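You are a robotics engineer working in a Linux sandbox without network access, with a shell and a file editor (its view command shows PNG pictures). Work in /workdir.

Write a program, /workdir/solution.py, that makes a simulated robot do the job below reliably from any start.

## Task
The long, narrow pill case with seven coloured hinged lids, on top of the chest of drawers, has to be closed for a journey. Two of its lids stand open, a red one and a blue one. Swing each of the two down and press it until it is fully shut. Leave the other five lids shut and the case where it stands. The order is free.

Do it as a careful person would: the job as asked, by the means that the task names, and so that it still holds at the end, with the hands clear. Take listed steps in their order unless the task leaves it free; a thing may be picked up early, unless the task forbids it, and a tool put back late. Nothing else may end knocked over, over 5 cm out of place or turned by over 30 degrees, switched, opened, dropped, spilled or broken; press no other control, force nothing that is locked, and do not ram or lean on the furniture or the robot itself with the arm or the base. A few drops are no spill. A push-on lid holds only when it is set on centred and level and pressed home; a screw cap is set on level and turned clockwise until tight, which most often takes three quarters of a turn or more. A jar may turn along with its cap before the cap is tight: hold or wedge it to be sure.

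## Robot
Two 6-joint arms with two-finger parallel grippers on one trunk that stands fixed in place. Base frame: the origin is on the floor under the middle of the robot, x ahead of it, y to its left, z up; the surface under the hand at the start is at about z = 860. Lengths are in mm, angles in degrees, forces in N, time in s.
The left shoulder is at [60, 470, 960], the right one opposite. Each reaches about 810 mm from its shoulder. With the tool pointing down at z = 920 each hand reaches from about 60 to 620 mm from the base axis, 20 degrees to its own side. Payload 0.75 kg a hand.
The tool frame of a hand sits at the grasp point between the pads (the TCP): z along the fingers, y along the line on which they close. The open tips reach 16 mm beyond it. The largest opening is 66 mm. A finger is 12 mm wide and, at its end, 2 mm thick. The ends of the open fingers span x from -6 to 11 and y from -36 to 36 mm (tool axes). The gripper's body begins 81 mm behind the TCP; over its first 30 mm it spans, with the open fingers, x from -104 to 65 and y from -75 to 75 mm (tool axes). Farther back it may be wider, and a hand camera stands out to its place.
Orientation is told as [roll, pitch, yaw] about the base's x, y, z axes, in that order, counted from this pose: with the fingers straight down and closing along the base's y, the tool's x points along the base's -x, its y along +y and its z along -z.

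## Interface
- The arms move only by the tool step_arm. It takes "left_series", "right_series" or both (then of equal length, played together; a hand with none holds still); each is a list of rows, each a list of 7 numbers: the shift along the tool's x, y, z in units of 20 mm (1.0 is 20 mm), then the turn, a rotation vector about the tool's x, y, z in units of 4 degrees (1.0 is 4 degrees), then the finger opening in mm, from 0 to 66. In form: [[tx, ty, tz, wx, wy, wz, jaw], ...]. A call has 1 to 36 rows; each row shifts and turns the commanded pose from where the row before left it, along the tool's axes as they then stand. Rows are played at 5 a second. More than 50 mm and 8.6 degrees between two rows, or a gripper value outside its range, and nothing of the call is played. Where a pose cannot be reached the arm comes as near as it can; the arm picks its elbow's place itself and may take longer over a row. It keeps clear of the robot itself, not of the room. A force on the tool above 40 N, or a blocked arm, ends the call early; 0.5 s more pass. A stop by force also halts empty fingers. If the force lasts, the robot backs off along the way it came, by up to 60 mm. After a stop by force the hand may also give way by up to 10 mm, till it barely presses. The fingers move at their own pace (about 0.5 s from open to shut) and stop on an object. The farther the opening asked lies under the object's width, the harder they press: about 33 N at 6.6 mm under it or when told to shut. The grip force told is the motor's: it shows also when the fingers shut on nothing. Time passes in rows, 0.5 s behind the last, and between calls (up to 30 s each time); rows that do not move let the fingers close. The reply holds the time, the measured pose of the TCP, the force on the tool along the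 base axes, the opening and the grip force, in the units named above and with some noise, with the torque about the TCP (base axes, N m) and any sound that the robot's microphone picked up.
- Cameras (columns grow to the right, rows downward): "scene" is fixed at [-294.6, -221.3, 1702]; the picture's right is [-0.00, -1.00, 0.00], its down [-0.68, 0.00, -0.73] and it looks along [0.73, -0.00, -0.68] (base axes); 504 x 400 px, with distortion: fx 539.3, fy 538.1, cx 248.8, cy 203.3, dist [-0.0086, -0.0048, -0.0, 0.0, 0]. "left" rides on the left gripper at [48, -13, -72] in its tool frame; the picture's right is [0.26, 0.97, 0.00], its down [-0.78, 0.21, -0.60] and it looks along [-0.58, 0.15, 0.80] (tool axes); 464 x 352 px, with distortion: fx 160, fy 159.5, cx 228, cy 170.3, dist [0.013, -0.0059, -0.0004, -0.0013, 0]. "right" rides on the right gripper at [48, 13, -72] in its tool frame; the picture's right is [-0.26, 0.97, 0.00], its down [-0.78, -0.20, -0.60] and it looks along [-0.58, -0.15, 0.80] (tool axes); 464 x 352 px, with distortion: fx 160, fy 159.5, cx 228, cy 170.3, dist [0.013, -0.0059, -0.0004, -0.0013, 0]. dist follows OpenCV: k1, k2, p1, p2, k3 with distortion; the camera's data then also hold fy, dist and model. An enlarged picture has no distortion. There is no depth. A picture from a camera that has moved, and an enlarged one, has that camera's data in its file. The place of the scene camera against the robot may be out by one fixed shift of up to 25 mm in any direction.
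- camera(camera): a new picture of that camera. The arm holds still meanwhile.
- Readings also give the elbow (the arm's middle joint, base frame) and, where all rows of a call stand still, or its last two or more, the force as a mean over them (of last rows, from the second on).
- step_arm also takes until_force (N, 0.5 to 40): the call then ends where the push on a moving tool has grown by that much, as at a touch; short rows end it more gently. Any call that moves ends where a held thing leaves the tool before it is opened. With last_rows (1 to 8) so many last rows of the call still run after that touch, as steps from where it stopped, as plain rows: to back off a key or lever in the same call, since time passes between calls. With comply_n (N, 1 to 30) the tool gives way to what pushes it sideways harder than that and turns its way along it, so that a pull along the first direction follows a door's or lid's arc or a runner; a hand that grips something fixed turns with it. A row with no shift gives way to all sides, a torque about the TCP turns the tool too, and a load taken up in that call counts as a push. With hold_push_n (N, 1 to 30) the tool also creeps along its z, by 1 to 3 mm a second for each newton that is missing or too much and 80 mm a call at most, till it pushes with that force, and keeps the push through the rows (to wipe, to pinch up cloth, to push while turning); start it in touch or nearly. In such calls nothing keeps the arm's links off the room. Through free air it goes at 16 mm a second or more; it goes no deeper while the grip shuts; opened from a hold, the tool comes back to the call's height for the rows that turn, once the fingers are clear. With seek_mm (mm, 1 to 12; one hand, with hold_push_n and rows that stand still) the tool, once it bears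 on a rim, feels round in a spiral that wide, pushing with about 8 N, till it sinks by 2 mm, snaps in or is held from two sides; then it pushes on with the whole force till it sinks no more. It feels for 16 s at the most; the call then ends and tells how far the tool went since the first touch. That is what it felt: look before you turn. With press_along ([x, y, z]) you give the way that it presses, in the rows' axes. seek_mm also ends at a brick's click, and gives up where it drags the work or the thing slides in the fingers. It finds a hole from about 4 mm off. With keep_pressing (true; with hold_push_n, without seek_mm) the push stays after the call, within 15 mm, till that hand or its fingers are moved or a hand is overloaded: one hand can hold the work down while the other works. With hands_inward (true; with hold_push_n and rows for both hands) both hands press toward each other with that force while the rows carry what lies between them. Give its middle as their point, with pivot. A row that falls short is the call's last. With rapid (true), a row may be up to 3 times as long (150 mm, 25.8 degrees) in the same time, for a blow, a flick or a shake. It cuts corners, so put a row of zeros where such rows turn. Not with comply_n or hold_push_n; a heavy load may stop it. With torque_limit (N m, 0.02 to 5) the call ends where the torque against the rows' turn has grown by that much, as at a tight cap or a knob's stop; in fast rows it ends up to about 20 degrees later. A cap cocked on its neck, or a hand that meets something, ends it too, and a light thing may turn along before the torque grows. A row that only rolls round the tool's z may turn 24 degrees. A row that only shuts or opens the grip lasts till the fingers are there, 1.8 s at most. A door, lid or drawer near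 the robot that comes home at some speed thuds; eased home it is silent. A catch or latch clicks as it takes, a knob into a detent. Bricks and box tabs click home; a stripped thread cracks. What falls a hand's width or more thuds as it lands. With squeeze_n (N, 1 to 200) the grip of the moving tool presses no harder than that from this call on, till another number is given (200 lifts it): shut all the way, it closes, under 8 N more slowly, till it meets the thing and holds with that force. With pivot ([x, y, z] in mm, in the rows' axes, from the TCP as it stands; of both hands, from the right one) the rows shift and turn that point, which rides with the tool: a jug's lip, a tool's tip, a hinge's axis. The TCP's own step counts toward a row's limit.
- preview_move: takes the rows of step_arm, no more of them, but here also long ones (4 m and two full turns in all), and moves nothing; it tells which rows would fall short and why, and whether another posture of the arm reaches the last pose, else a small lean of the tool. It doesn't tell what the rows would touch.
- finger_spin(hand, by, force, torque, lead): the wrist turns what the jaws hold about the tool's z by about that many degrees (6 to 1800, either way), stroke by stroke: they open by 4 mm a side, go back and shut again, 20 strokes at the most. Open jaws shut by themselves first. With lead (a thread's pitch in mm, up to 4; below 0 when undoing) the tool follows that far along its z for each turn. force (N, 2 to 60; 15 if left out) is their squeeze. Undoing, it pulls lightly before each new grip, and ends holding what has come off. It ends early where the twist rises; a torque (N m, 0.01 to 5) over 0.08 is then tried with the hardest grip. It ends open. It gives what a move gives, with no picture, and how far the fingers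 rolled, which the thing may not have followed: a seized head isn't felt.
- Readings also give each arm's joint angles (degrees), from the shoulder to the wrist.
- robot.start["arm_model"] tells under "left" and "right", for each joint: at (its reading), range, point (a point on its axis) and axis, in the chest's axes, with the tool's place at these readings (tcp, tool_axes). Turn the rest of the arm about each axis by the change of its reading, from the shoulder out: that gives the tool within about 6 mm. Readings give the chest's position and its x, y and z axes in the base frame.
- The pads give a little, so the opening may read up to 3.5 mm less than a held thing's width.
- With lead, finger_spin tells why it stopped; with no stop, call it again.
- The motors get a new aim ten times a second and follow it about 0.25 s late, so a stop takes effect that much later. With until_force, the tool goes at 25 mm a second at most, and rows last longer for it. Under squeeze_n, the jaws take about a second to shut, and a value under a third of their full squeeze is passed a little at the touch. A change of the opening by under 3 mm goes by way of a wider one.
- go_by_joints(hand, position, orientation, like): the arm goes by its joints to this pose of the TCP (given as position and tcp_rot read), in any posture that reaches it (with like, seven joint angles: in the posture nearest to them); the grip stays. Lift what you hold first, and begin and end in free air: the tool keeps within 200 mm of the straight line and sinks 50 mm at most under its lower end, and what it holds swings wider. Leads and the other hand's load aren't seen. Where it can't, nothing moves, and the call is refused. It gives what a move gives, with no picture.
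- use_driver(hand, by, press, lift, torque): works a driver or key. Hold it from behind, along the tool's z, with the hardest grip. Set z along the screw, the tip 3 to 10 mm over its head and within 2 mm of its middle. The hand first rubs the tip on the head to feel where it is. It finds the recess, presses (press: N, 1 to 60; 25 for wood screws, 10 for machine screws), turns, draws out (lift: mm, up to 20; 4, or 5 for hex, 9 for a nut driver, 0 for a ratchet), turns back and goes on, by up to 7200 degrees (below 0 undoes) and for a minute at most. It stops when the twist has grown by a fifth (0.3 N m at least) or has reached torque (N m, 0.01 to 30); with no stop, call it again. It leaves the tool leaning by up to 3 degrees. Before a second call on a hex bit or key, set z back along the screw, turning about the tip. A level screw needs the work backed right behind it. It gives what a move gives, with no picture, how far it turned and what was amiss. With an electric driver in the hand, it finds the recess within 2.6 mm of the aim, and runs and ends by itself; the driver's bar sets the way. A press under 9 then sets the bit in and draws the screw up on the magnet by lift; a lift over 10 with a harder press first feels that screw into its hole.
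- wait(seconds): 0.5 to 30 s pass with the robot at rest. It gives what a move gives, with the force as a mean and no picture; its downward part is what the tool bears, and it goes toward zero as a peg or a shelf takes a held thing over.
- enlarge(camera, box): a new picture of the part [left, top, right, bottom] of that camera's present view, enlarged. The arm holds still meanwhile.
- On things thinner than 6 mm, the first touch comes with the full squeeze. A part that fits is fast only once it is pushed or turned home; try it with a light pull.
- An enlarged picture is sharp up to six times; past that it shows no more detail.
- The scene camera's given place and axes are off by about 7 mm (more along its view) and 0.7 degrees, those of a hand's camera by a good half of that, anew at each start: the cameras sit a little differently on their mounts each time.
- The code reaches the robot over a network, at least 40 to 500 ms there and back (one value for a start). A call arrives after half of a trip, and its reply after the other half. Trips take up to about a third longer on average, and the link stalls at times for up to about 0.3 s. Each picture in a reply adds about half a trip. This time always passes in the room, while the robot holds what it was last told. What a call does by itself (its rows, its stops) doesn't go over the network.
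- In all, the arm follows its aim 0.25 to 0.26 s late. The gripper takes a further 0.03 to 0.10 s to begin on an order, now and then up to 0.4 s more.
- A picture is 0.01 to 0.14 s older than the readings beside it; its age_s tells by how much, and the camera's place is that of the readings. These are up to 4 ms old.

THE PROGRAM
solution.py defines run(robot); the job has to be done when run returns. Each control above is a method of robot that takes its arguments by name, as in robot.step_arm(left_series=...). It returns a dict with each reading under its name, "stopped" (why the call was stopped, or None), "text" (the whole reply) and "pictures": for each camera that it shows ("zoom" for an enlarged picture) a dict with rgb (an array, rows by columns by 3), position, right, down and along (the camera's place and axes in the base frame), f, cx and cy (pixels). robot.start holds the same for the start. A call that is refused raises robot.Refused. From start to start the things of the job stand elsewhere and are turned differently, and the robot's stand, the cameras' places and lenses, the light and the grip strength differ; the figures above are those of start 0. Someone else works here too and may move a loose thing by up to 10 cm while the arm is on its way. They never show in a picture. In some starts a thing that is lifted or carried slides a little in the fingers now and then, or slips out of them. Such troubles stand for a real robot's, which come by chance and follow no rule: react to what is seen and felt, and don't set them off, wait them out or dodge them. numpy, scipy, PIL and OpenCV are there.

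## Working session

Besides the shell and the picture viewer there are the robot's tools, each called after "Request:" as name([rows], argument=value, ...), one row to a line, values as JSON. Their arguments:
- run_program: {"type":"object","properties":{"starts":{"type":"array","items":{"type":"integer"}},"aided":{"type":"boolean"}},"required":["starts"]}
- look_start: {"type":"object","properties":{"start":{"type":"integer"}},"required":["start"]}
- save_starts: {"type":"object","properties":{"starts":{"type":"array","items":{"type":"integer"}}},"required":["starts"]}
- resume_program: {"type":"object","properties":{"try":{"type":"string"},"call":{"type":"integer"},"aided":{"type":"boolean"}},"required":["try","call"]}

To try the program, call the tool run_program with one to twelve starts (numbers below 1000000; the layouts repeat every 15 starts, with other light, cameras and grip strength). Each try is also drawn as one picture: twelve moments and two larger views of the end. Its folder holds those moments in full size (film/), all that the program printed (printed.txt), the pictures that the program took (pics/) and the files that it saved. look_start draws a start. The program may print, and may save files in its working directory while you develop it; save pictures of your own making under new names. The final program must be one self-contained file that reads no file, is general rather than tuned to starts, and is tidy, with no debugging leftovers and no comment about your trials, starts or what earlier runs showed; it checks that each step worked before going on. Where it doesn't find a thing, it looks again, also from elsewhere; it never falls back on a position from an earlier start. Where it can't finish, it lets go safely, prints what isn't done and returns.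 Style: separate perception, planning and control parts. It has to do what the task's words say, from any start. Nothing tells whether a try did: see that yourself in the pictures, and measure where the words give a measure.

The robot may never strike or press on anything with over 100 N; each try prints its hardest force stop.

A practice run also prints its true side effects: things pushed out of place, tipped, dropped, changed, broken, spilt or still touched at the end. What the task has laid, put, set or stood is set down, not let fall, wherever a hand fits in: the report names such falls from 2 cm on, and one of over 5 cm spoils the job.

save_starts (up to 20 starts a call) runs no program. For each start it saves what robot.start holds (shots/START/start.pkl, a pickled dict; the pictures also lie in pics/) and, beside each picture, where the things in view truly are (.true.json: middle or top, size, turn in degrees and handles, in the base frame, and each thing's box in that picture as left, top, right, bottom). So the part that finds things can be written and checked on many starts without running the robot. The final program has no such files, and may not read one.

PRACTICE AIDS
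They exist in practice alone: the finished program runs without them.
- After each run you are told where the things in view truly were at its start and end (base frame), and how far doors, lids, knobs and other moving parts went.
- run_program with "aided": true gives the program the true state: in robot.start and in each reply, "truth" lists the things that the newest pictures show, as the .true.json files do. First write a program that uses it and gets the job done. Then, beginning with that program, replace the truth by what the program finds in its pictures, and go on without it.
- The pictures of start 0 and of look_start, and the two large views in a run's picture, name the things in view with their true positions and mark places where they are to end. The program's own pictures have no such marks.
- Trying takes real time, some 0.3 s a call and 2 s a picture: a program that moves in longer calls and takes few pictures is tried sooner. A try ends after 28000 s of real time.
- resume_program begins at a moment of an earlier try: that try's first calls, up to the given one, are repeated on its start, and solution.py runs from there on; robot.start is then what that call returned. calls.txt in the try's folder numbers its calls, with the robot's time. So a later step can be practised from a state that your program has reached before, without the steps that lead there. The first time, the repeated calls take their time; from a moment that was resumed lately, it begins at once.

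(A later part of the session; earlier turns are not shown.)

Request:
run_program(starts=[50,51,52,53,54,55,56,57,58,59,60,63])

```text
start 50: the program ran to its end; ended at 179 s after 110 calls; force stops 0; side effects: none; picture: runs/014_start50/film.png
truly, at the start (base frame, mm): Monday lid middle [403.0, -175.0, 904.0], turned to 110.0 degrees (shut 0.0, open 125.0); Friday lid middle [507.0, -167.0, 904.0], turned to 110.0 degrees (shut 0.0, open 125.0); kettle lid middle [540.0, 345.0, 1075.0], turned to -0.0 degrees (shut 0.0, open 82.0); kettle middle [540.0, 317.0, 974.0], turned -90.0 degrees; kettle switch middle [443.0, 293.0, 898.0], turned to 0.0 degrees (shut 0.0, open 14.0); kettle base middle [540.0, 348.0, 871.0], turned -90.0 degrees; teacup middle [390.0, -330.0, 891.0], turned -110.0 degrees; teaspoon middle [350.0, 250.0, 867.0], turned 100.0 degrees; lid middle [570.0, -310.0, 1070.0], turned -90.0 degrees; Tuesday lid middle [431.0, -203.0, 884.0], turned to -0.0 degrees (shut 0.0, open 125.0); Wednesday lid middle [457.0, -201.0, 884.0], turned to -0.0 degrees (shut 0.0, open 125.0); milk jug middle [440.0, -480.0, 910.0], turned -170.0 degrees; Thursday lid middle [483.0, -199.0, 884.0], turned to -0.0 degrees (shut 0.0, open 125.0); water bottle middle [570.0, -310.0, 966.0], turned -90.0 degrees; pill box middle [483.0, -198.0, 871.0], turned 5.0 degrees; Saturday lid middle [535.0, -195.0, 884.0], turned to -0.0 degrees (shut 0.0, open 125.0)
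truly, at the end (base frame, mm): Monday lid middle [406.0, -205.0, 884.0], turned to -0.0 degrees (shut 0.0, open 125.0); Friday lid middle [509.0, -197.0, 884.0], turned to -0.0 degrees (shut 0.0, open 125.0); kettle lid middle [540.0, 345.0, 1075.0], turned to -0.0 degrees (shut 0.0, open 82.0); teacup middle [390.0, -330.0, 891.0], turned -110.0 degrees; milk jug middle [440.0, -480.0, 910.0], turned -170.0 degrees; teaspoon middle [350.0, 250.0, 867.0], turned 100.0 degrees; kettle switch middle [443.0, 293.0, 898.0], turned to 0.0 degrees (shut 0.0, open 14.0); lid middle [570.0, -310.0, 1070.0], turned -90.0 degrees; kettle middle [540.0, 317.0, 974.0], turned -90.0 degrees; Tuesday lid middle [432.0, -203.0, 884.0], turned to -0.0 degrees (shut 0.0, open 125.0); water bottle middle [570.0, -310.0, 966.0], turned -90.0 degrees; Wednesday lid middle [458.0, -201.0, 884.0], turned to -0.0 degrees (shut 0.0, open 125.0); kettle base middle [540.0, 348.0, 871.0], turned -90.0 degrees; Thursday lid middle [484.0, -199.0, 884.0], turned to -0.0 degrees (shut 0.0, open 125.0); pill box middle [483.0, -198.0, 871.0], turned 5.0 degrees; mug middle [410.0, 80.0, 907.0], turned -70.0 degrees
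truly, parts that move: Monday lid turns from 0 (shut) to 125 (open) degrees: 110 at the start, -0 to 110 on the way, -0 at the end; Friday lid turns from 0 (shut) to 125 (open) degrees: 110 at the start, -0 to 110.1 on the way, -0 at the end; kettle lid turns from 0 (shut) to 82 (open) degrees: -0 at the start, -0 to -0 on the way, -0 at the end; kettle switch turns from 0 (shut) to 14 (open) degrees: 0 at the start, 0 to 0 on the way, 0 at the end; Tuesday lid turns from 0 (shut) to 125 (open) degrees: -0 at the start, -0 to -0 on the way, -0 at the end; Wednesday lid turns from 0 (shut) to 125 (open) degrees: -0 at the start, -0 to -0 on the way, -0 at the end; Thursday lid turns from 0 (shut) to 125 (open) degrees: -0 at the start, -0 to -0 on the way, -0 at the end; Saturday lid turns from 0 (shut) to 125 (open) degrees: -0 at the start, -0 to -0 on the way, -0 at the end
Done: the red and the blue lid are shut.

start 51: the program ran to its end; ended at 188 s after 110 calls; force stops 0; side effects: none; picture: runs/014_start51/film.png
truly, at the start (base frame, mm): Monday lid middle [521.0, -187.0, 904.0], turned to 110.0 degrees (shut 0.0, open 125.0); Friday lid middle [418.0, -196.0, 904.0], turned to 110.0 degrees (shut 0.0, open 125.0); mug middle [410.0, 130.0, 907.0], turned -70.0 degrees; Sunday lid middle [363.0, -171.0, 884.0], turned to -0.0 degrees (shut 0.0, open 125.0); Saturday lid middle [389.0, -168.0, 884.0], turned to -0.0 degrees (shut 0.0, open 125.0); Thursday lid middle [441.0, -164.0, 884.0], turned to -0.0 degrees (shut 0.0, open 125.0); Friday tablet middle [415.0, -167.0, 866.0], turned -167.0 degrees; pill box middle [441.0, -165.0, 871.0], turned -175.0 degrees; Wednesday lid middle [467.0, -162.0, 884.0], turned to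 -0.0 degrees (shut 0.0, open 125.0); teacup middle [390.0, -280.0, 891.0], turned -110.0 degrees; lid middle [570.0, -260.0, 1070.0], turned -90.0 degrees; Tuesday lid middle [493.0, -159.0, 884.0], turned to -0.0 degrees (shut 0.0, open 125.0); Monday tablet middle [519.0, -158.0, 866.0], turned -167.0 degrees; mug middle [580.0, 80.0, 907.0], turned -120.0 degrees; water bottle middle [570.0, -260.0, 966.0], turned -90.0 degrees; top chest drawer middle [445.0, 50.0, 731.0], slid to 0.0 (shut 0.0, open 343.0)
truly, at the end (base frame, mm): Monday lid middle [519.0, -156.0, 884.0], turned to -0.0 degrees (shut 0.0, open 125.0); Friday lid middle [416.0, -165.0, 884.0], turned to -0.0 degrees (shut 0.0, open 125.0); kettle lid middle [540.0, 395.0, 1075.0], turned to -0.0 degrees (shut 0.0, open 82.0); milk jug middle [440.0, -430.0, 910.0], turned -170.0 degrees; teaspoon middle [350.0, 300.0, 867.0], turned 100.0 degrees; kettle switch middle [443.0, 343.0, 898.0], turned to 0.0 degrees (shut 0.0, open 14.0); teacup middle [390.0, -280.0, 891.0], turned -110.0 degrees; kettle middle [540.0, 367.0, 974.0], turned -90.0 degrees; lid middle [570.0, -260.0, 1070.0], turned -90.0 degrees; Sunday lid middle [364.0, -170.0, 884.0], turned to -0.0 degrees (shut 0.0, open 125.0); kettle base middle [540.0, 398.0, 871.0], turned -90.0 degrees; Saturday lid middle [390.0, -168.0, 884.0], turned to -0.0 degrees (shut 0.0, open 125.0); mug middle [410.0, 130.0, 907.0], turned -70.0 degrees; water bottle middle [570.0, -260.0, 966.0], turned -90.0 degrees; Thursday lid middle [441.0, -163.0, 884.0], turned to -0.0 degrees (shut 0.0, open 125.0); pill box middle [441.0, -164.0, 871.0], turned -175.0 degrees
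truly, parts that move: Monday lid turns from 0 (shut) to 125 (open) degrees: 110 at the start, -0 to 110 on the way, -0 at the end; Friday lid turns from 0 (shut) to 125 (open) degrees: 110 at the start, -0 to 110.1 on the way, -0 at the end; Sunday lid turns from 0 (shut) to 125 (open) degrees: -0 at the start, -0 to -0 on the way, -0 at the end; Saturday lid turns from 0 (shut) to 125 (open) degrees: -0 at the start, -0 to -0 on the way, -0 at the end; Thursday lid turns from 0 (shut) to 125 (open) degrees: -0 at the start, -0 to -0 on the way, -0 at the end; Wednesday lid turns from 0 (shut) to 125 (open) degrees: -0 at the start, -0 to -0 on the way, -0 at the end; Tuesday lid turns from 0 (shut) to 125 (open) degrees: -0 at the start, -0 to -0 on the way, -0 at the end; top chest drawer slides from 0 (shut) to 343 (open) mm: 0 at the start, 0 to 0 on the way, 0 at the end
Done: the red and the blue lid are shut.

start 52: the program ran to its end; ended at 222 s after 108 calls; force stops 0; side effects: none; picture: runs/014_start52/film.png
truly, at the start (base frame, mm): Monday lid middle [292.0, -79.0, 904.0], turned to 110.0 degrees (shut 0.0, open 125.0); Friday lid middle [395.0, -73.0, 904.0], turned to 110.0 degrees (shut 0.0, open 125.0); mug middle [410.0, 130.0, 907.0], turned -70.0 degrees; Thursday lid middle [371.0, -105.0, 884.0], turned to -0.0 degrees (shut 0.0, open 125.0); Wednesday lid middle [345.0, -106.0, 884.0], turned to -0.0 degrees (shut 0.0, open 125.0); Tuesday lid middle [319.0, -108.0, 884.0], turned to -0.0 degrees (shut 0.0, open 125.0); Saturday lid middle [423.0, -102.0, 884.0], turned to -0.0 degrees (shut 0.0, open 125.0); pill box middle [371.0, -104.0, 871.0], turned 3.0 degrees; Friday tablet middle [397.0, -102.0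, 866.0], turned 11.0 degrees; Sunday lid middle [449.0, -100.0, 884.0], turned to -0.0 degrees (shut 0.0, open 125.0); lid middle [570.0, -260.0, 1070.0], turned -90.0 degrees; teacup middle [390.0, -280.0, 891.0], turned -110.0 degrees; Monday tablet middle [293.0, -108.0, 866.0], turned 11.0 degrees; milk jug middle [440.0, -430.0, 910.0], turned -170.0 degrees; water bottle middle [570.0, -260.0, 966.0], turned -90.0 degrees; mug middle [580.0, 80.0, 907.0], turned -120.0 degrees
truly, at the end (base frame, mm): Monday lid middle [294.0, -109.0, 884.0], turned to -0.0 degrees (shut 0.0, open 125.0); Friday lid middle [397.0, -103.0, 884.0], turned to -0.0 degrees (shut 0.0, open 125.0); kettle lid middle [540.0, 395.0, 1075.0], turned to -0.0 degrees (shut 0.0, open 82.0); milk jug middle [440.0, -430.0, 910.0], turned -170.0 degrees; teaspoon middle [350.0, 300.0, 867.0], turned 100.0 degrees; kettle switch middle [443.0, 343.0, 898.0], turned to 0.0 degrees (shut 0.0, open 14.0); teacup middle [390.0, -280.0, 891.0], turned -110.0 degrees; kettle middle [540.0, 367.0, 974.0], turned -90.0 degrees; lid middle [570.0, -260.0, 1070.0], turned -90.0 degrees; kettle base middle [540.0, 398.0, 871.0], turned -90.0 degrees; mug middle [410.0, 130.0, 907.0], turned -70.0 degrees; water bottle middle [570.0, -260.0, 966.0], turned -90.0 degrees; Tuesday lid middle [320.0, -108.0, 884.0], turned to -0.0 degrees (shut 0.0, open 125.0); Wednesday lid middle [346.0, -106.0, 884.0], turned to -0.0 degrees (shut 0.0, open 125.0); Thursday lid middle [371.0, -105.0, 884.0], turned to -0.0 degrees (shut 0.0, open 125.0); pill box middle [371.0, -104.0, 871.0], turned 3.0 degrees
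truly, parts that move: Monday lid turns from 0 (shut) to 125 (open) degrees: 110 at the start, -0 to 110 on the way, -0 at the end; Friday lid turns from 0 (shut) to 125 (open) degrees: 110 at the start, -0 to 110.1 on the way, -0 at the end; Thursday lid turns from 0 (shut) to 125 (open) degrees: -0 at the start, -0 to -0 on the way, -0 at the end; Wednesday lid turns from 0 (shut) to 125 (open) degrees: -0 at the start, -0 to -0 on the way, -0 at the end; Tuesday lid turns from 0 (shut) to 125 (open) degrees: -0 at the start, -0 to -0 on the way, -0 at the end; Saturday lid turns from 0 (shut) to 125 (open) degrees: -0 at the start, -0 to -0 on the way, -0 at the end; Sunday lid turns from 0 (shut) to 125 (open) degrees: -0 at the start, -0 to -0 on the way, -0 at the end; kettle lid turns from 0 (shut) to 82 (open) degrees: -0 at the start, -0 to -0 on the way, -0 at the end
Done: the red and the blue lid are shut.

start 53: the program ran to its end; ended at 207 s after 113 calls; force stops 0; side effects: none; picture: runs/014_start53/film.png
truly, at the start (base frame, mm): Monday lid middle [416.0, -81.0, 904.0], turned to 110.0 degrees (shut 0.0, open 125.0); Friday lid middle [518.0, -100.0, 904.0], turned to 110.0 degrees (shut 0.0, open 125.0); mug middle [410.0, 130.0, 907.0], turned -70.0 degrees; teacup middle [390.0, -280.0, 891.0], turned -110.0 degrees; Tuesday lid middle [436.0, -115.0, 884.0], turned to -0.0 degrees (shut 0.0, open 125.0); Monday tablet middle [410.0, -110.0, 866.0], turned -2.0 degrees; milk jug middle [440.0, -430.0, 910.0], turned -170.0 degrees; lid middle [570.0, -260.0, 1070.0], turned -90.0 degrees; Wednesday lid middle [461.0, -120.0, 884.0], turned to -0.0 degrees (shut 0.0, open 125.0); Thursday lid middle [487.0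, -125.0, 884.0], turned to -0.0 degrees (shut 0.0, open 125.0); pill box middle [487.0, -124.0, 871.0], turned -11.0 degrees; water bottle middle [570.0, -260.0, 966.0], turned -90.0 degrees; mug middle [580.0, 80.0, 907.0], turned -120.0 degrees; Saturday lid middle [538.0, -134.0, 884.0], turned to -0.0 degrees (shut 0.0, open 125.0); Sunday lid middle [564.0, -139.0, 884.0], turned to -0.0 degrees (shut 0.0, open 125.0); top chest drawer middle [445.0, 50.0, 731.0], slid to 0.0 (shut 0.0, open 343.0)
truly, at the end (base frame, mm): Monday lid middle [410.0, -111.0, 884.0], turned to -0.0 degrees (shut 0.0, open 125.0); Friday lid middle [512.0, -130.0, 884.0], turned to -0.0 degrees (shut 0.0, open 125.0); kettle lid middle [541.0, 395.0, 1075.0], turned to -0.0 degrees (shut 0.0, open 82.0); milk jug middle [440.0, -430.0, 910.0], turned -170.0 degrees; teaspoon middle [350.0, 300.0, 867.0], turned 100.0 degrees; kettle switch middle [443.0, 343.0, 898.0], turned to 0.0 degrees (shut 0.0, open 14.0); teacup middle [390.0, -280.0, 891.0], turned -110.0 degrees; kettle middle [540.0, 367.0, 974.0], turned -90.0 degrees; kettle base middle [540.0, 398.0, 871.0], turned -90.0 degrees; mug middle [410.0, 130.0, 907.0], turned -70.0 degrees; water bottle middle [570.0, -260.0, 966.0], turned -90.0 degrees; Tuesday lid middle [436.0, -116.0, 884.0], turned to -0.0 degrees (shut 0.0, open 125.0); jar candle middle [630.0, -410.0, 905.0], turned -100.0 degrees
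truly, parts that move: Monday lid turns from 0 (shut) to 125 (open) degrees: 110 at the start, -0 to 110 on the way, -0 at the end; Friday lid turns from 0 (shut) to 125 (open) degrees: 110 at the start, -0 to 110.1 on the way, -0 at the end; Tuesday lid turns from 0 (shut) to 125 (open) degrees: -0 at the start, -0 to -0 on the way, -0 at the end; Wednesday lid turns from 0 (shut) to 125 (open) degrees: -0 at the start, -0 to -0 on the way, -0 at the end; Thursday lid turns from 0 (shut) to 125 (open) degrees: -0 at the start, -0 to -0 on the way, -0 at the end; Saturday lid turns from 0 (shut) to 125 (open) degrees: -0 at the start, -0 to -0 on the way, -0 at the end; Sunday lid turns from 0 (shut) to 125 (open) degrees: -0 at the start, -0 to -0 on the way, -0 at the end; top chest drawer slides from 0 (shut) to 343 (open) mm: 0 at the start, 0 to 0 on the way, 0 at the end
Done: the red and the blue lid are shut.

start 54: the program ran to its end; ended at 195 s after 110 calls; force stops 0; side effects: none; picture: runs/014_start54/film.png
truly, at the start (base frame, mm): Monday lid middle [321.0, -35.0, 904.0], turned to 110.0 degrees (shut 0.0, open 125.0); Friday lid middle [423.0, -17.0, 904.0], turned to 110.0 degrees (shut 0.0, open 125.0); mug middle [410.0, 80.0, 907.0], turned -70.0 degrees; Tuesday lid middle [352.0, -60.0, 884.0], turned to -0.0 degrees (shut 0.0, open 125.0); Wednesday lid middle [378.0, -56.0, 884.0], turned to -0.0 degrees (shut 0.0, open 125.0); Monday tablet middle [326.0, -64.0, 866.0], turned 18.0 degrees; Thursday lid middle [403.0, -51.0, 884.0], turned to -0.0 degrees (shut 0.0, open 125.0); pill box middle [403.0, -50.0, 871.0], turned 10.0 degrees; teaspoon middle [350.0, 250.0, 867.0], turned 100.0 degrees; Saturday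 lid middle [454.0, -42.0, 884.0], turned to -0.0 degrees (shut 0.0, open 125.0); teacup middle [390.0, -330.0, 891.0], turned -110.0 degrees; Sunday lid middle [480.0, -37.0, 884.0], turned to -0.0 degrees (shut 0.0, open 125.0); mug middle [580.0, 30.0, 907.0], turned -120.0 degrees; kettle middle [540.0, 317.0, 974.0], turned -90.0 degrees; lid middle [570.0, -310.0, 1070.0], turned -90.0 degrees; kettle lid middle [541.0, 345.0, 1075.0], turned to -0.0 degrees (shut 0.0, open 82.0)
truly, at the end (base frame, mm): Monday lid middle [326.0, -65.0, 884.0], turned to -0.0 degrees (shut 0.0, open 125.0); Friday lid middle [428.0, -47.0, 884.0], turned to -0.0 degrees (shut 0.0, open 125.0); teacup middle [390.0, -330.0, 891.0], turned -110.0 degrees; milk jug middle [440.0, -480.0, 910.0], turned -170.0 degrees; teaspoon middle [350.0, 250.0, 867.0], turned 100.0 degrees; lid middle [570.0, -310.0, 1070.0], turned -90.0 degrees; water bottle middle [570.0, -310.0, 966.0], turned -90.0 degrees; mug middle [410.0, 80.0, 907.0], turned -70.0 degrees
truly, parts that move: Monday lid turns from 0 (shut) to 125 (open) degrees: 110 at the start, -0 to 110 on the way, -0 at the end; Friday lid turns from 0 (shut) to 125 (open) degrees: 110 at the start, -0 to 110.1 on the way, -0 at the end; Tuesday lid turns from 0 (shut) to 125 (open) degrees: -0 at the start, -0 to -0 on the way, -0 at the end; Wednesday lid turns from 0 (shut) to 125 (open) degrees: -0 at the start, -0 to -0 on the way, -0 at the end; Thursday lid turns from 0 (shut) to 125 (open) degrees: -0 at the start, -0 to -0 on the way, -0 at the end; Saturday lid turns from 0 (shut) to 125 (open) degrees: -0 at the start, -0 to -0 on the way, -0 at the end; Sunday lid turns from 0 (shut) to 125 (open) degrees: -0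 at the start, -0 to -0 on the way, -0 at the end; kettle lid turns from 0 (shut) to 82 (open) degrees: -0 at the start, -0 to -0 on the way, -0 at the end
Done: the red and the blue lid are shut.

start 55: the program ran to its end; ended at 216 s after 110 calls; force stops 0; side effects: none; picture: runs/014_start55/film.png
truly, at the start (base frame, mm): Monday lid middle [478.0, -109.0, 904.0], turned to 110.0 degrees (shut 0.0, open 125.0); Friday lid middle [374.0, -110.0, 904.0], turned to 110.0 degrees (shut 0.0, open 125.0); mug middle [410.0, 130.0, 907.0], turned -70.0 degrees; teacup middle [390.0, -280.0, 891.0], turned -110.0 degrees; Saturday lid middle [348.0, -80.0, 884.0], turned to -0.0 degrees (shut 0.0, open 125.0); Thursday lid middle [400.0, -80.0, 884.0], turned to -0.0 degrees (shut 0.0, open 125.0); Sunday lid middle [322.0, -81.0, 884.0], turned to -0.0 degrees (shut 0.0, open 125.0); Wednesday lid middle [426.0, -80.0, 884.0], turned to -0.0 degrees (shut 0.0, open 125.0); Friday tablet middle [374.0, -81.0, 866.0], turned -171.0 degrees; pill box middle [400.0, -81.0, 871.0], turned -180.0 degrees; Tuesday lid middle [452.0, -80.0, 884.0], turned to -0.0 degrees (shut 0.0, open 125.0); lid middle [570.0, -260.0, 1070.0], turned -90.0 degrees; water bottle middle [570.0, -260.0, 966.0], turned -90.0 degrees; teaspoon middle [350.0, 300.0, 867.0], turned 100.0 degrees; milk jug middle [440.0, -430.0, 910.0], turned -170.0 degrees; mug middle [580.0, 80.0, 907.0], turned -120.0 degrees
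truly, at the end (base frame, mm): Monday lid middle [478.0, -79.0, 884.0], turned to -0.0 degrees (shut 0.0, open 125.0); Friday lid middle [374.0, -80.0, 884.0], turned to -0.0 degrees (shut 0.0, open 125.0); kettle lid middle [541.0, 395.0, 1075.0], turned to -0.0 degrees (shut 0.0, open 82.0); milk jug middle [440.0, -430.0, 910.0], turned -170.0 degrees; teaspoon middle [350.0, 300.0, 867.0], turned 100.0 degrees; kettle switch middle [443.0, 343.0, 898.0], turned to 0.0 degrees (shut 0.0, open 14.0); teacup middle [390.0, -280.0, 891.0], turned -110.0 degrees; kettle middle [540.0, 367.0, 974.0], turned -90.0 degrees; lid middle [570.0, -260.0, 1070.0], turned -90.0 degrees; kettle base middle [540.0, 398.0, 871.0], turned -90.0 degrees; mug middle [410.0, 130.0, 907.0], turned -70.0 degrees; water bottle middle [570.0, -260.0, 966.0], turned -90.0 degrees; Sunday lid middle [322.0, -80.0, 884.0], turned to -0.0 degrees (shut 0.0, open 125.0); Saturday lid middle [348.0, -80.0, 884.0], turned to -0.0 degrees (shut 0.0, open 125.0); jar candle middle [630.0, -410.0, 905.0], turned -100.0 degrees
truly, parts that move: Monday lid turns from 0 (shut) to 125 (open) degrees: 110 at the start, -0 to 110 on the way, -0 at the end; Friday lid turns from 0 (shut) to 125 (open) degrees: 110 at the start, -0 to 110.1 on the way, -0 at the end; Saturday lid turns from 0 (shut) to 125 (open) degrees: -0 at the start, -0 to -0 on the way, -0 at the end; Thursday lid turns from 0 (shut) to 125 (open) degrees: -0 at the start, -0 to -0 on the way, -0 at the end; Sunday lid turns from 0 (shut) to 125 (open) degrees: -0 at the start, -0 to -0 on the way, -0 at the end; Wednesday lid turns from 0 (shut) to 125 (open) degrees: -0 at the start, -0 to -0 on the way, -0 at the end; Tuesday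 lid turns from 0 (shut) to 125 (open) degrees: -0 at the start, -0 to -0 on the way, -0 at the end; kettle lid turns from 0 (shut) to 82 (open) degrees: -0 at the start, -0 to -0 on the way, -0 at the end
Done: the red and the blue lid are shut.

start 56: the program ran to its end; ended at 213 s after 113 calls; force stops 0; side effects: none; picture: runs/014_start56/film.png
truly, at the start (base frame, mm): Monday lid middle [570.0, -202.0, 904.0], turned to 110.0 degrees (shut 0.0, open 125.0); Friday lid middle [466.0, -197.0, 904.0], turned to 110.0 degrees (shut 0.0, open 125.0); mug middle [410.0, 80.0, 907.0], turned -70.0 degrees; lid middle [570.0, -310.0, 1070.0], turned -90.0 degrees; teacup middle [390.0, -330.0, 891.0], turned -110.0 degrees; teaspoon middle [350.0, 250.0, 867.0], turned 100.0 degrees; mug middle [580.0, 30.0, 907.0], turned -120.0 degrees; Sunday lid middle [416.0, -164.0, 884.0], turned to -0.0 degrees (shut 0.0, open 125.0); Saturday lid middle [442.0, -165.0, 884.0], turned to -0.0 degrees (shut 0.0, open 125.0); kettle switch middle [443.0, 293.0, 898.0], turned to 0.0 degrees (shut 0.0, open 14.0); water bottle middle [570.0, -310.0, 966.0], turned -90.0 degrees; Friday tablet middle [468.0, -168.0, 866.0], turned -175.0 degrees; Thursday lid middle [494.0, -168.0, 884.0], turned to -0.0 degrees (shut 0.0, open 125.0); milk jug middle [440.0, -480.0, 910.0], turned -170.0 degrees; pill box middle [494.0, -169.0, 871.0], turned 177.0 degrees; Wednesday lid middle [520.0, -169.0, 884.0], turned to -0.0 degrees (shut 0.0, open 125.0)
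truly, at the end (base frame, mm): Monday lid middle [571.0, -172.0, 884.0], turned to -0.0 degrees (shut 0.0, open 125.0); Friday lid middle [467.0, -167.0, 884.0], turned to -0.0 degrees (shut 0.0, open 125.0); kettle lid middle [541.0, 345.0, 1075.0], turned to -0.0 degrees (shut 0.0, open 82.0); teacup middle [390.0, -330.0, 891.0], turned -110.0 degrees; milk jug middle [440.0, -480.0, 910.0], turned -170.0 degrees; teaspoon middle [350.0, 250.0, 867.0], turned 100.0 degrees; kettle switch middle [443.0, 293.0, 898.0], turned to 0.0 degrees (shut 0.0, open 14.0); lid middle [570.0, -310.0, 1070.0], turned -90.0 degrees; kettle middle [540.0, 317.0, 974.0], turned -90.0 degrees; water bottle middle [570.0, -310.0, 966.0], turned -90.0 degrees; kettle base middle [540.0, 348.0, 871.0], turned -90.0 degrees; Sunday lid middle [415.0, -164.0, 884.0], turned to -0.0 degrees (shut 0.0, open 125.0); Saturday lid middle [441.0, -165.0, 884.0], turned to -0.0 degrees (shut 0.0, open 125.0); Thursday lid middle [493.0, -168.0, 884.0], turned to -0.0 degrees (shut 0.0, open 125.0); mug middle [410.0, 80.0, 907.0], turned -70.0 degrees; pill box middle [493.0, -169.0, 871.0], turned 177.0 degrees
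truly, parts that move: Monday lid turns from 0 (shut) to 125 (open) degrees: 110 at the start, -0 to 110 on the way, -0 at the end; Friday lid turns from 0 (shut) to 125 (open) degrees: 110 at the start, -0 to 110.1 on the way, -0 at the end; Sunday lid turns from 0 (shut) to 125 (open) degrees: -0 at the start, -0 to -0 on the way, -0 at the end; Saturday lid turns from 0 (shut) to 125 (open) degrees: -0 at the start, -0 to -0 on the way, -0 at the end; kettle switch turns from 0 (shut) to 14 (open) degrees: 0 at the start, 0 to 0 on the way, 0 at the end; Thursday lid turns from 0 (shut) to 125 (open) degrees: -0 at the start, -0 to -0 on the way, -0 at the end; Wednesday lid turns from 0 (shut) to 125 (open) degrees: -0 at the start, -0 to -0 on the way, -0 at the end; kettle lid turns from 0 (shut) to 82 (open) degrees: -0 at the start, -0 to -0 on the way, -0 at the end
Done: the red and the blue lid are shut.

start 57: the program ran to its end; ended at 193 s after 109 calls; force stops 0; side effects: none; picture: runs/014_start57/film.png
truly, at the start (base frame, mm): Monday lid middle [535.0, -79.0, 904.0], turned to 110.0 degrees (shut 0.0, open 125.0); Friday lid middle [573.0, -176.0, 904.0], turned to 110.0 degrees (shut 0.0, open 125.0); teacup middle [390.0, -330.0, 891.0], turned -110.0 degrees; lid middle [570.0, -310.0, 1070.0], turned -90.0 degrees; water bottle middle [570.0, -310.0, 966.0], turned -90.0 degrees; Thursday lid middle [535.0, -162.0, 884.0], turned to -0.0 degrees (shut 0.0, open 125.0); Saturday lid middle [554.0, -211.0, 884.0], turned to -0.0 degrees (shut 0.0, open 125.0); Wednesday lid middle [526.0, -138.0, 884.0], turned to -0.0 degrees (shut 0.0, open 125.0); Sunday lid middle [563.0, -235.0, 884.0], turned to -0.0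 degrees (shut 0.0, open 125.0); Tuesday lid middle [516.0, -114.0, 884.0], turned to -0.0 degrees (shut 0.0, open 125.0); kettle lid middle [540.0, 352.0, 1075.0], turned to -0.0 degrees (shut 0.0, open 82.0); milk jug middle [440.0, -480.0, 910.0], turned -170.0 degrees; pill box middle [536.0, -162.0, 871.0], turned -69.0 degrees; Friday tablet middle [545.0, -186.0, 866.0], turned -61.0 degrees; Monday tablet middle [508.0, -89.0, 866.0], turned -61.0 degrees; lid middle [640.0, -150.0, 967.0], turned -90.0 degrees
truly, at the end (base frame, mm): Monday lid middle [506.0, -89.0, 884.0], turned to -0.0 degrees (shut 0.0, open 125.0); Friday lid middle [544.0, -186.0, 884.0], turned to -0.0 degrees (shut 0.0, open 125.0); kettle lid middle [540.0, 352.0, 1075.0], turned to -0.0 degrees (shut 0.0, open 82.0); teacup middle [390.0, -330.0, 891.0], turned -110.0 degrees; milk jug middle [440.0, -480.0, 910.0], turned -170.0 degrees; teaspoon middle [350.0, 250.0, 867.0], turned 100.0 degrees; kettle switch middle [447.0, 294.0, 898.0], turned to 0.0 degrees (shut 0.0, open 14.0); lid middle [570.0, -310.0, 1070.0], turned -90.0 degrees; kettle middle [542.0, 324.0, 974.0], turned -86.0 degrees; water bottle middle [570.0, -310.0, 966.0], turned -90.0 degrees; kettle base middle [540.0, 351.0, 871.0], turned -90.0 degrees; mug middle [410.0, 80.0, 907.0], turned -70.0 degrees; Sunday lid middle [562.0, -235.0, 884.0], turned to -0.0 degrees (shut 0.0, open 125.0)
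truly, parts that move: Monday lid turns from 0 (shut) to 125 (open) degrees: 110 at the start, -0 to 110 on the way, -0 at the end; Friday lid turns from 0 (shut) to 125 (open) degrees: 110 at the start, -0 to 110.1 on the way, -0 at the end; Thursday lid turns from 0 (shut) to 125 (open) degrees: -0 at the start, -0 to -0 on the way, -0 at the end; Saturday lid turns from 0 (shut) to 125 (open) degrees: -0 at the start, -0 to -0 on the way, -0 at the end; Wednesday lid turns from 0 (shut) to 125 (open) degrees: -0 at the start, -0 to -0 on the way, -0 at the end; Sunday lid turns from 0 (shut) to 125 (open) degrees: -0 at the start, -0 to -0 on the way, -0 at the end; Tuesday lid turns from 0 (shut) to 125 (open) degrees: -0 at the start, -0 to -0 on the way, -0 at the end; kettle lid turns from 0 (shut) to 82 (open) degrees: -0 at the start, -0 to -0 on the way, -0 at the end
Done: the red and the blue lid are shut.

start 58: the program ran to its end; ended at 240 s after 113 calls; force stops 0; side effects: none; picture: runs/014_start58/film.png
truly, at the start (base frame, mm): Monday lid middle [498.0, -89.0, 904.0], turned to 110.0 degrees (shut 0.0, open 125.0); Friday lid middle [424.0, -163.0, 904.0], turned to 110.0 degrees (shut 0.0, open 125.0); mug middle [410.0, 80.0, 907.0], turned -70.0 degrees; Tuesday lid middle [458.0, -86.0, 884.0], turned to -0.0 degrees (shut 0.0, open 125.0); Wednesday lid middle [440.0, -105.0, 884.0], turned to -0.0 degrees (shut 0.0, open 125.0); Thursday lid middle [421.0, -123.0, 884.0], turned to -0.0 degrees (shut 0.0, open 125.0); Monday tablet middle [477.0, -68.0, 866.0], turned -127.0 degrees; pill box middle [422.0, -124.0, 871.0], turned -135.0 degrees; Saturday lid middle [385.0, -160.0, 884.0], turned to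 -0.0 degrees (shut 0.0, open 125.0); Friday tablet middle [404.0, -142.0, 866.0], turned -127.0 degrees; Sunday lid middle [366.0, -179.0, 884.0], turned to -0.0 degrees (shut 0.0, open 125.0); mug middle [580.0, 30.0, 907.0], turned -120.0 degrees; teaspoon middle [350.0, 250.0, 867.0], turned 100.0 degrees; teacup middle [390.0, -330.0, 891.0], turned -110.0 degrees; lid middle [570.0, -310.0, 1070.0], turned -90.0 degrees; kettle switch middle [443.0, 293.0, 898.0], turned to 0.0 degrees (shut 0.0, open 14.0)
truly, at the end (base frame, mm): Monday lid middle [475.0, -68.0, 884.0], turned to -0.0 degrees (shut 0.0, open 125.0); Friday lid middle [402.0, -142.0, 884.0], turned to -0.0 degrees (shut 0.0, open 125.0); kettle lid middle [540.0, 345.0, 1075.0], turned to -0.0 degrees (shut 0.0, open 82.0); teacup middle [390.0, -330.0, 891.0], turned -110.0 degrees; milk jug middle [440.0, -480.0, 910.0], turned -170.0 degrees; teaspoon middle [350.0, 250.0, 867.0], turned 100.0 degrees; kettle switch middle [443.0, 293.0, 898.0], turned to 0.0 degrees (shut 0.0, open 14.0); lid middle [570.0, -310.0, 1070.0], turned -90.0 degrees; kettle middle [540.0, 317.0, 974.0], turned -90.0 degrees; Sunday lid middle [365.0, -179.0, 884.0], turned to -0.0 degrees (shut 0.0, open 125.0); water bottle middle [570.0, -310.0, 966.0], turned -90.0 degrees; Saturday lid middle [383.0, -161.0, 884.0], turned to -0.0 degrees (shut 0.0, open 125.0); kettle base middle [540.0, 348.0, 871.0], turned -90.0 degrees; Thursday lid middle [420.0, -124.0, 884.0], turned to -0.0 degrees (shut 0.0, open 125.0); mug middle [410.0, 80.0, 907.0], turned -70.0 degrees; jar candle middle [630.0, -460.0, 905.0], turned -100.0 degrees
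truly, parts that move: Monday lid turns from 0 (shut) to 125 (open) degrees: 110 at the start, -0 to 110 on the way, -0 at the end; Friday lid turns from 0 (shut) to 125 (open) degrees: 110 at the start, -0 to 110.1 on the way, -0 at the end; Tuesday lid turns from 0 (shut) to 125 (open) degrees: -0 at the start, -0 to -0 on the way, -0 at the end; Wednesday lid turns from 0 (shut) to 125 (open) degrees: -0 at the start, -0 to -0 on the way, -0 at the end; Thursday lid turns from 0 (shut) to 125 (open) degrees: -0 at the start, -0 to -0 on the way, -0 at the end; Saturday lid turns from 0 (shut) to 125 (open) degrees: -0 at the start, -0 to -0 on the way, -0 at the end; Sunday lid turns from 0 (shut) to 125 (open) degrees: -0 at the start, -0 to -0 on the way, -0 at the end; kettle switch turns from 0 (shut) to 14 (open) degrees: 0 at the start, 0 to 0 on the way, 0 at the end
Done: the red and the blue lid are shut.

start 59: the program ran to its end; ended at 681 s after 478 calls; force stops 1, the hardest at 43 N; side effects: none; picture: runs/014_start59/film.png
truly, at the start (base frame, mm): Monday lid middle [425.0, -94.0, 904.0], turned to 110.0 degrees (shut 0.0, open 125.0); Friday lid middle [454.0, -194.0, 904.0], turned to 110.0 degrees (shut 0.0, open 125.0); mug middle [410.0, 30.0, 907.0], turned -70.0 degrees; teacup middle [390.0, -380.0, 891.0], turned -110.0 degrees; lid middle [570.0, -360.0, 1070.0], turned -90.0 degrees; Monday tablet middle [397.0, -102.0, 866.0], turned -65.0 degrees; Sunday lid middle [440.0, -252.0, 884.0], turned to -0.0 degrees (shut 0.0, open 125.0); Tuesday lid middle [403.0, -127.0, 884.0], turned to -0.0 degrees (shut 0.0, open 125.0); Saturday lid middle [433.0, -227.0, 884.0], turned to -0.0 degrees (shut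 0.0, open 125.0); Wednesday lid middle [411.0, -152.0, 884.0], turned to -0.0 degrees (shut 0.0, open 125.0); Thursday lid middle [418.0, -177.0, 884.0], turned to -0.0 degrees (shut 0.0, open 125.0); Friday tablet middle [426.0, -202.0, 866.0], turned -65.0 degrees; water bottle middle [570.0, -360.0, 966.0], turned -90.0 degrees; pill box middle [419.0, -177.0, 871.0], turned -73.0 degrees; teaspoon middle [350.0, 200.0, 867.0], turned 100.0 degrees; milk jug middle [440.0, -530.0, 910.0], turned -170.0 degrees
truly, at the end (base frame, mm): Monday lid middle [408.0, -90.0, 884.0], turned to -0.0 degrees (shut 0.0, open 125.0); Friday lid middle [438.0, -190.0, 884.0], turned to -0.0 degrees (shut 0.0, open 125.0); teacup middle [390.0, -380.0, 891.0], turned -110.0 degrees; kettle lid middle [541.0, 295.0, 1075.0], turned to -0.0 degrees (shut 0.0, open 82.0); milk jug middle [440.0, -530.0, 910.0], turned -170.0 degrees; teaspoon middle [350.0, 200.0, 867.0], turned 100.0 degrees; kettle switch middle [443.0, 243.0, 898.0], turned to 0.0 degrees (shut 0.0, open 14.0); kettle middle [540.0, 267.0, 974.0], turned -90.0 degrees; water bottle middle [570.0, -360.0, 966.0], turned -90.0 degrees; Sunday lid middle [453.0, -239.0, 884.0], turned to -0.0 degrees (shut 0.0, open 125.0); Saturday lid middle [446.0, -215.0, 884.0], turned to -0.0 degrees (shut 0.0, open 125.0); Thursday lid middle [431.0, -165.0, 884.0], turned to -0.0 degrees (shut 0.0, open 125.0); kettle base middle [540.0, 298.0, 871.0], turned -90.0 degrees; pill box middle [431.0, -165.0, 871.0], turned -73.0 degrees; Wednesday lid middle [423.0, -140.0, 884.0], turned to -0.0 degrees (shut 0.0, open 125.0); Tuesday lid middle [415.0, -115.0, 884.0], turned to -0.0 degrees (shut 0.0, open 125.0)
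truly, parts that move: Monday lid turns from 0 (shut) to 125 (open) degrees: 110 at the start, -0 to 110 on the way, -0 at the end; Friday lid turns from 0 (shut) to 125 (open) degrees: 110 at the start, -0 to 110.1 on the way, -0 at the end; Sunday lid turns from 0 (shut) to 125 (open) degrees: -0 at the start, -0 to -0 on the way, -0 at the end; Tuesday lid turns from 0 (shut) to 125 (open) degrees: -0 at the start, -0 to -0 on the way, -0 at the end; Saturday lid turns from 0 (shut) to 125 (open) degrees: -0 at the start, -0 to -0 on the way, -0 at the end; Wednesday lid turns from 0 (shut) to 125 (open) degrees: -0 at the start, -0 to -0 on the way, -0 at the end; Thursday lid turns from 0 (shut) to 125 (open) degrees: -0 at the start, -0 to -0 on the way, -0 at the end; kettle lid turns from 0 (shut) to 82 (open) degrees: -0 at the start, -0 to -0 on the way, -0 at the end
Trying again: the right arm stopped: stopped in row 1 (right hand): the force on the tool passed its limit at 43 N (the readings are from after the stop); the commanded pose is now the measured one
Trying again: the case seems to have been moved
Not done: not seen to be shut: the blue lid

start 60: the program ran to its end; ended at 201 s after 109 calls; force stops 0; side effects: none; picture: runs/014_start60/film.png
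truly, at the start (base frame, mm): Monday lid middle [422.0, -130.0, 904.0], turned to 110.0 degrees (shut 0.0, open 125.0); Friday lid middle [488.0, -211.0, 904.0], turned to 110.0 degrees (shut 0.0, open 125.0); mug middle [460.0, 30.0, 907.0], turned -70.0 degrees; Monday tablet middle [399.0, -149.0, 866.0], turned -42.0 degrees; Tuesday lid middle [415.0, -169.0, 884.0], turned to -0.0 degrees (shut 0.0, open 125.0); teacup middle [440.0, -380.0, 891.0], turned -110.0 degrees; Thursday lid middle [448.0, -210.0, 884.0], turned to -0.0 degrees (shut 0.0, open 125.0); Wednesday lid middle [432.0, -190.0, 884.0], turned to -0.0 degrees (shut 0.0, open 125.0); Saturday lid middle [481.0, -250.0, 884.0], turned to -0.0 degrees (shut 0.0, open 125.0); lid middle [620.0, -360.0, 1070.0], turned -90.0 degrees; Sunday lid middle [498.0, -270.0, 884.0], turned to -0.0 degrees (shut 0.0, open 125.0); pill box middle [449.0, -209.0, 871.0], turned -51.0 degrees; Friday tablet middle [466.0, -229.0, 866.0], turned -42.0 degrees; teaspoon middle [400.0, 200.0, 867.0], turned 100.0 degrees; water bottle middle [620.0, -360.0, 966.0], turned -90.0 degrees; milk jug middle [490.0, -530.0, 910.0], turned -170.0 degrees
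truly, at the end (base frame, mm): Monday lid middle [398.0, -150.0, 884.0], turned to -0.0 degrees (shut 0.0, open 125.0); Friday lid middle [464.0, -230.0, 884.0], turned to -0.0 degrees (shut 0.0, open 125.0); teacup middle [440.0, -380.0, 891.0], turned -110.0 degrees; milk jug middle [490.0, -530.0, 910.0], turned -170.0 degrees; teaspoon middle [400.0, 200.0, 867.0], turned 100.0 degrees; lid middle [620.0, -360.0, 1070.0], turned -90.0 degrees; Saturday lid middle [481.0, -250.0, 884.0], turned to -0.0 degrees (shut 0.0, open 125.0); Sunday lid middle [497.0, -270.0, 884.0], turned to -0.0 degrees (shut 0.0, open 125.0); Thursday lid middle [448.0, -210.0, 884.0], turned to -0.0 degrees (shut 0.0, open 125.0); Wednesday lid middle [431.0, -190.0, 884.0], turned to -0.0 degrees (shut 0.0, open 125.0); Tuesday lid middle [415.0, -170.0, 884.0], turned to -0.0 degrees (shut 0.0, open 125.0); pill box middle [449.0, -209.0, 871.0], turned -51.0 degrees; kettle middle [590.0, 267.0, 974.0], turned -90.0 degrees; water bottle middle [620.0, -360.0, 966.0], turned -90.0 degrees
truly, parts that move: Monday lid turns from 0 (shut) to 125 (open) degrees: 110 at the start, -0 to 110 on the way, -0 at the end; Friday lid turns from 0 (shut) to 125 (open) degrees: 110 at the start, -0 to 110.1 on the way, -0 at the end; Tuesday lid turns from 0 (shut) to 125 (open) degrees: -0 at the start, -0 to -0 on the way, -0 at the end; Thursday lid turns from 0 (shut) to 125 (open) degrees: -0 at the start, -0 to -0 on the way, -0 at the end; Wednesday lid turns from 0 (shut) to 125 (open) degrees: -0 at the start, -0 to -0 on the way, -0 at the end; Saturday lid turns from 0 (shut) to 125 (open) degrees: -0 at the start, -0 to -0 on the way, -0 at the end; Sunday lid turns from 0 (shut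) to 125 (open) degrees: -0 at the start, -0 to -0 on the way, -0 at the end; kettle lid turns from 0 (shut) to 82 (open) degrees: -0 at the start, -0 to -0 on the way, -0 at the end
Done: the red and the blue lid are shut.

start 63: the program ran to its end; ended at 184 s after 107 calls; force stops 0; side effects: none; picture: runs/014_start63/film.png
truly, at the start (base frame, mm): Monday lid middle [474.0, -15.0, 904.0], turned to 110.0 degrees (shut 0.0, open 125.0); Friday lid middle [574.0, -41.0, 904.0], turned to 110.0 degrees (shut 0.0, open 125.0); mug middle [460.0, 130.0, 907.0], turned -70.0 degrees; Monday tablet middle [466.0, -44.0, 866.0], turned -6.0 degrees; Tuesday lid middle [491.0, -51.0, 884.0], turned to -0.0 degrees (shut 0.0, open 125.0); Wednesday lid middle [517.0, -58.0, 884.0], turned to -0.0 degrees (shut 0.0, open 125.0); teaspoon middle [400.0, 300.0, 867.0], turned 100.0 degrees; Thursday lid middle [542.0, -64.0, 884.0], turned to -0.0 degrees (shut 0.0, open 125.0); pill box middle [542.0, -63.0, 871.0], turned -14.0 degrees; teacup middle [440.0, -280.0, 891.0], turned -110.0 degrees; mug middle [630.0, 80.0, 907.0], turned -120.0 degrees; Saturday lid middle [592.0, -77.0, 884.0], turned to -0.0 degrees (shut 0.0, open 125.0); top chest drawer middle [495.0, 50.0, 731.0], slid to 0.0 (shut 0.0, open 343.0); Sunday lid middle [617.0, -83.0, 884.0], turned to -0.0 degrees (shut 0.0, open 125.0); kettle middle [590.0, 367.0, 974.0], turned -90.0 degrees; lid middle [620.0, -260.0, 1070.0], turned -90.0 degrees
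truly, at the end (base frame, mm): Monday lid middle [465.0, -45.0, 884.0], turned to -0.0 degrees (shut 0.0, open 125.0); Friday lid middle [566.0, -71.0, 884.0], turned to -0.0 degrees (shut 0.0, open 125.0); teaspoon middle [400.0, 300.0, 867.0], turned 100.0 degrees; milk jug middle [490.0, -430.0, 910.0], turned -170.0 degrees; kettle switch middle [493.0, 343.0, 898.0], turned to 0.0 degrees (shut 0.0, open 14.0); teacup middle [440.0, -280.0, 891.0], turned -110.0 degrees; kettle middle [590.0, 367.0, 974.0], turned -90.0 degrees; lid middle [620.0, -260.0, 1070.0], turned -90.0 degrees; mug middle [460.0, 130.0, 907.0], turned -70.0 degrees; kettle base middle [590.0, 398.0, 871.0], turned -90.0 degrees
truly, parts that move: Monday lid turns from 0 (shut) to 125 (open) degrees: 110 at the start, -0 to 110 on the way, -0 at the end; Friday lid turns from 0 (shut) to 125 (open) degrees: 110 at the start, -0 to 110.1 on the way, -0 at the end; Tuesday lid turns from 0 (shut) to 125 (open) degrees: -0 at the start, -0 to -0 on the way, -0 at the end; Wednesday lid turns from 0 (shut) to 125 (open) degrees: -0 at the start, -0 to -0 on the way, -0 at the end; Thursday lid turns from 0 (shut) to 125 (open) degrees: -0 at the start, -0 to -0 on the way, -0 at the end; Saturday lid turns from 0 (shut) to 125 (open) degrees: -0 at the start, -0 to -0 on the way, -0 at the end; top chest drawer slides from 0 (shut) to 343 (open) mm: 0 at the start, 0 to 0 on the way, 0 at the end; Sunday lid turns from 0 (shut) to 125 (open) degrees: -0 at the start, -0 to -0 on the way, -0 at the end
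Done: the red and the blue lid are shut.
```

```bash
cd /workdir; cp solution.py dev/final_v1.py; d=runs/014_start59; ls $d; ls $d/pics | head -60 | tr '\n' ' '; ls $d/pics | wc -l; head -5 $d/calls.txt | cut -c1-200; grep -n -i -E "click|stop" $d/calls.txt | cut -c1-200 | head -20; sed -n 75,125p $d/calls.txt | cut -c1-110
```

```text
calls.txt
film
film.png
pics
printed.txt
solution.py
000_left.json 000_left.png 000_right.json 000_right.png 000_scene.json 000_scene.png 006_scene.json 006_scene.png 007_zoom.json 007_zoom.png 012_left.json 012_left.png 013_zoom.json 013_zoom.png 020_right.json 020_right.png 021_zoom.json 021_zoom.png 025_right.json 025_right.png 026_zoom.json 026_zoom.png 032_right.json 032_right.png 033_zoom.json 033_zoom.png 037_right.json 037_right.png 038_zoom.json 038_zoom.png 039_scene.json 039_scene.png 047_right.json 047_right.png 048_zoom.json 048_zoom.png 054_scene.json 054_scene.png 055_right.json 055_right.png 082_right.json 082_right.png 083_zoom.json 083_zoom.png 088_right.json 088_right.png 089_zoom.json 089_zoom.png 090_scene.json 090_scene.png 097_right.json 097_right.png 098_zoom.json 098_zoom.png 103_scene.json 103_scene.png 104_right.json 104_right.png 128_right.json 128_right.png 232
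1 1.8 s step_arm
2 2.8 s step_arm
3 6.6 s step_arm
4 8.6 s step_arm
5 8.7 s camera
75 138.9 s step_arm
76 141.1 s step_arm
77 143.9 s step_arm
78 144.9 s step_arm
79 145.0 s camera
80 145.1 s enlarge
81 146.2 s step_arm
82 149.4 s step_arm
83 153.4 s step_arm
84 153.5 s camera
85 153.6 s camera
86 156.9 s step_arm
87 159.9 s step_arm
88 162.1 s step_arm
89 164.1 s step_arm
90 165.5 s step_arm
91 166.9 s step_arm
92 168.3 s step_arm
93 169.7 s step_arm
94 171.1 s step_arm
95 172.5 s step_arm
96 173.9 s step_arm
97 175.3 s step_arm
98 176.5 s step_arm
99 178.1 s step_arm
100 178.9 s step_arm
101 179.7 s step_arm
102 180.5 s step_arm
103 181.3 s step_arm
104 183.1 s step_arm
105 184.1 s step_arm
106 184.2 s camera
107 184.4 s enlarge
108 186.8 s step_arm
109 193.2 s step_arm
110 194.2 s step_arm
111 194.3 s camera
112 194.5 s enlarge
113 203.0 s step_arm
114 204.0 s step_arm
115 204.1 s camera
116 204.3 s enlarge
117 204.6 s camera
118 206.7 s step_arm
119 211.1 s step_arm
120 216.5 s step_arm
121 217.4 s step_arm
122 217.6 s camera
123 217.7 s enlarge
124 218.7 s step_arm
125 220.1 s step_arm
```

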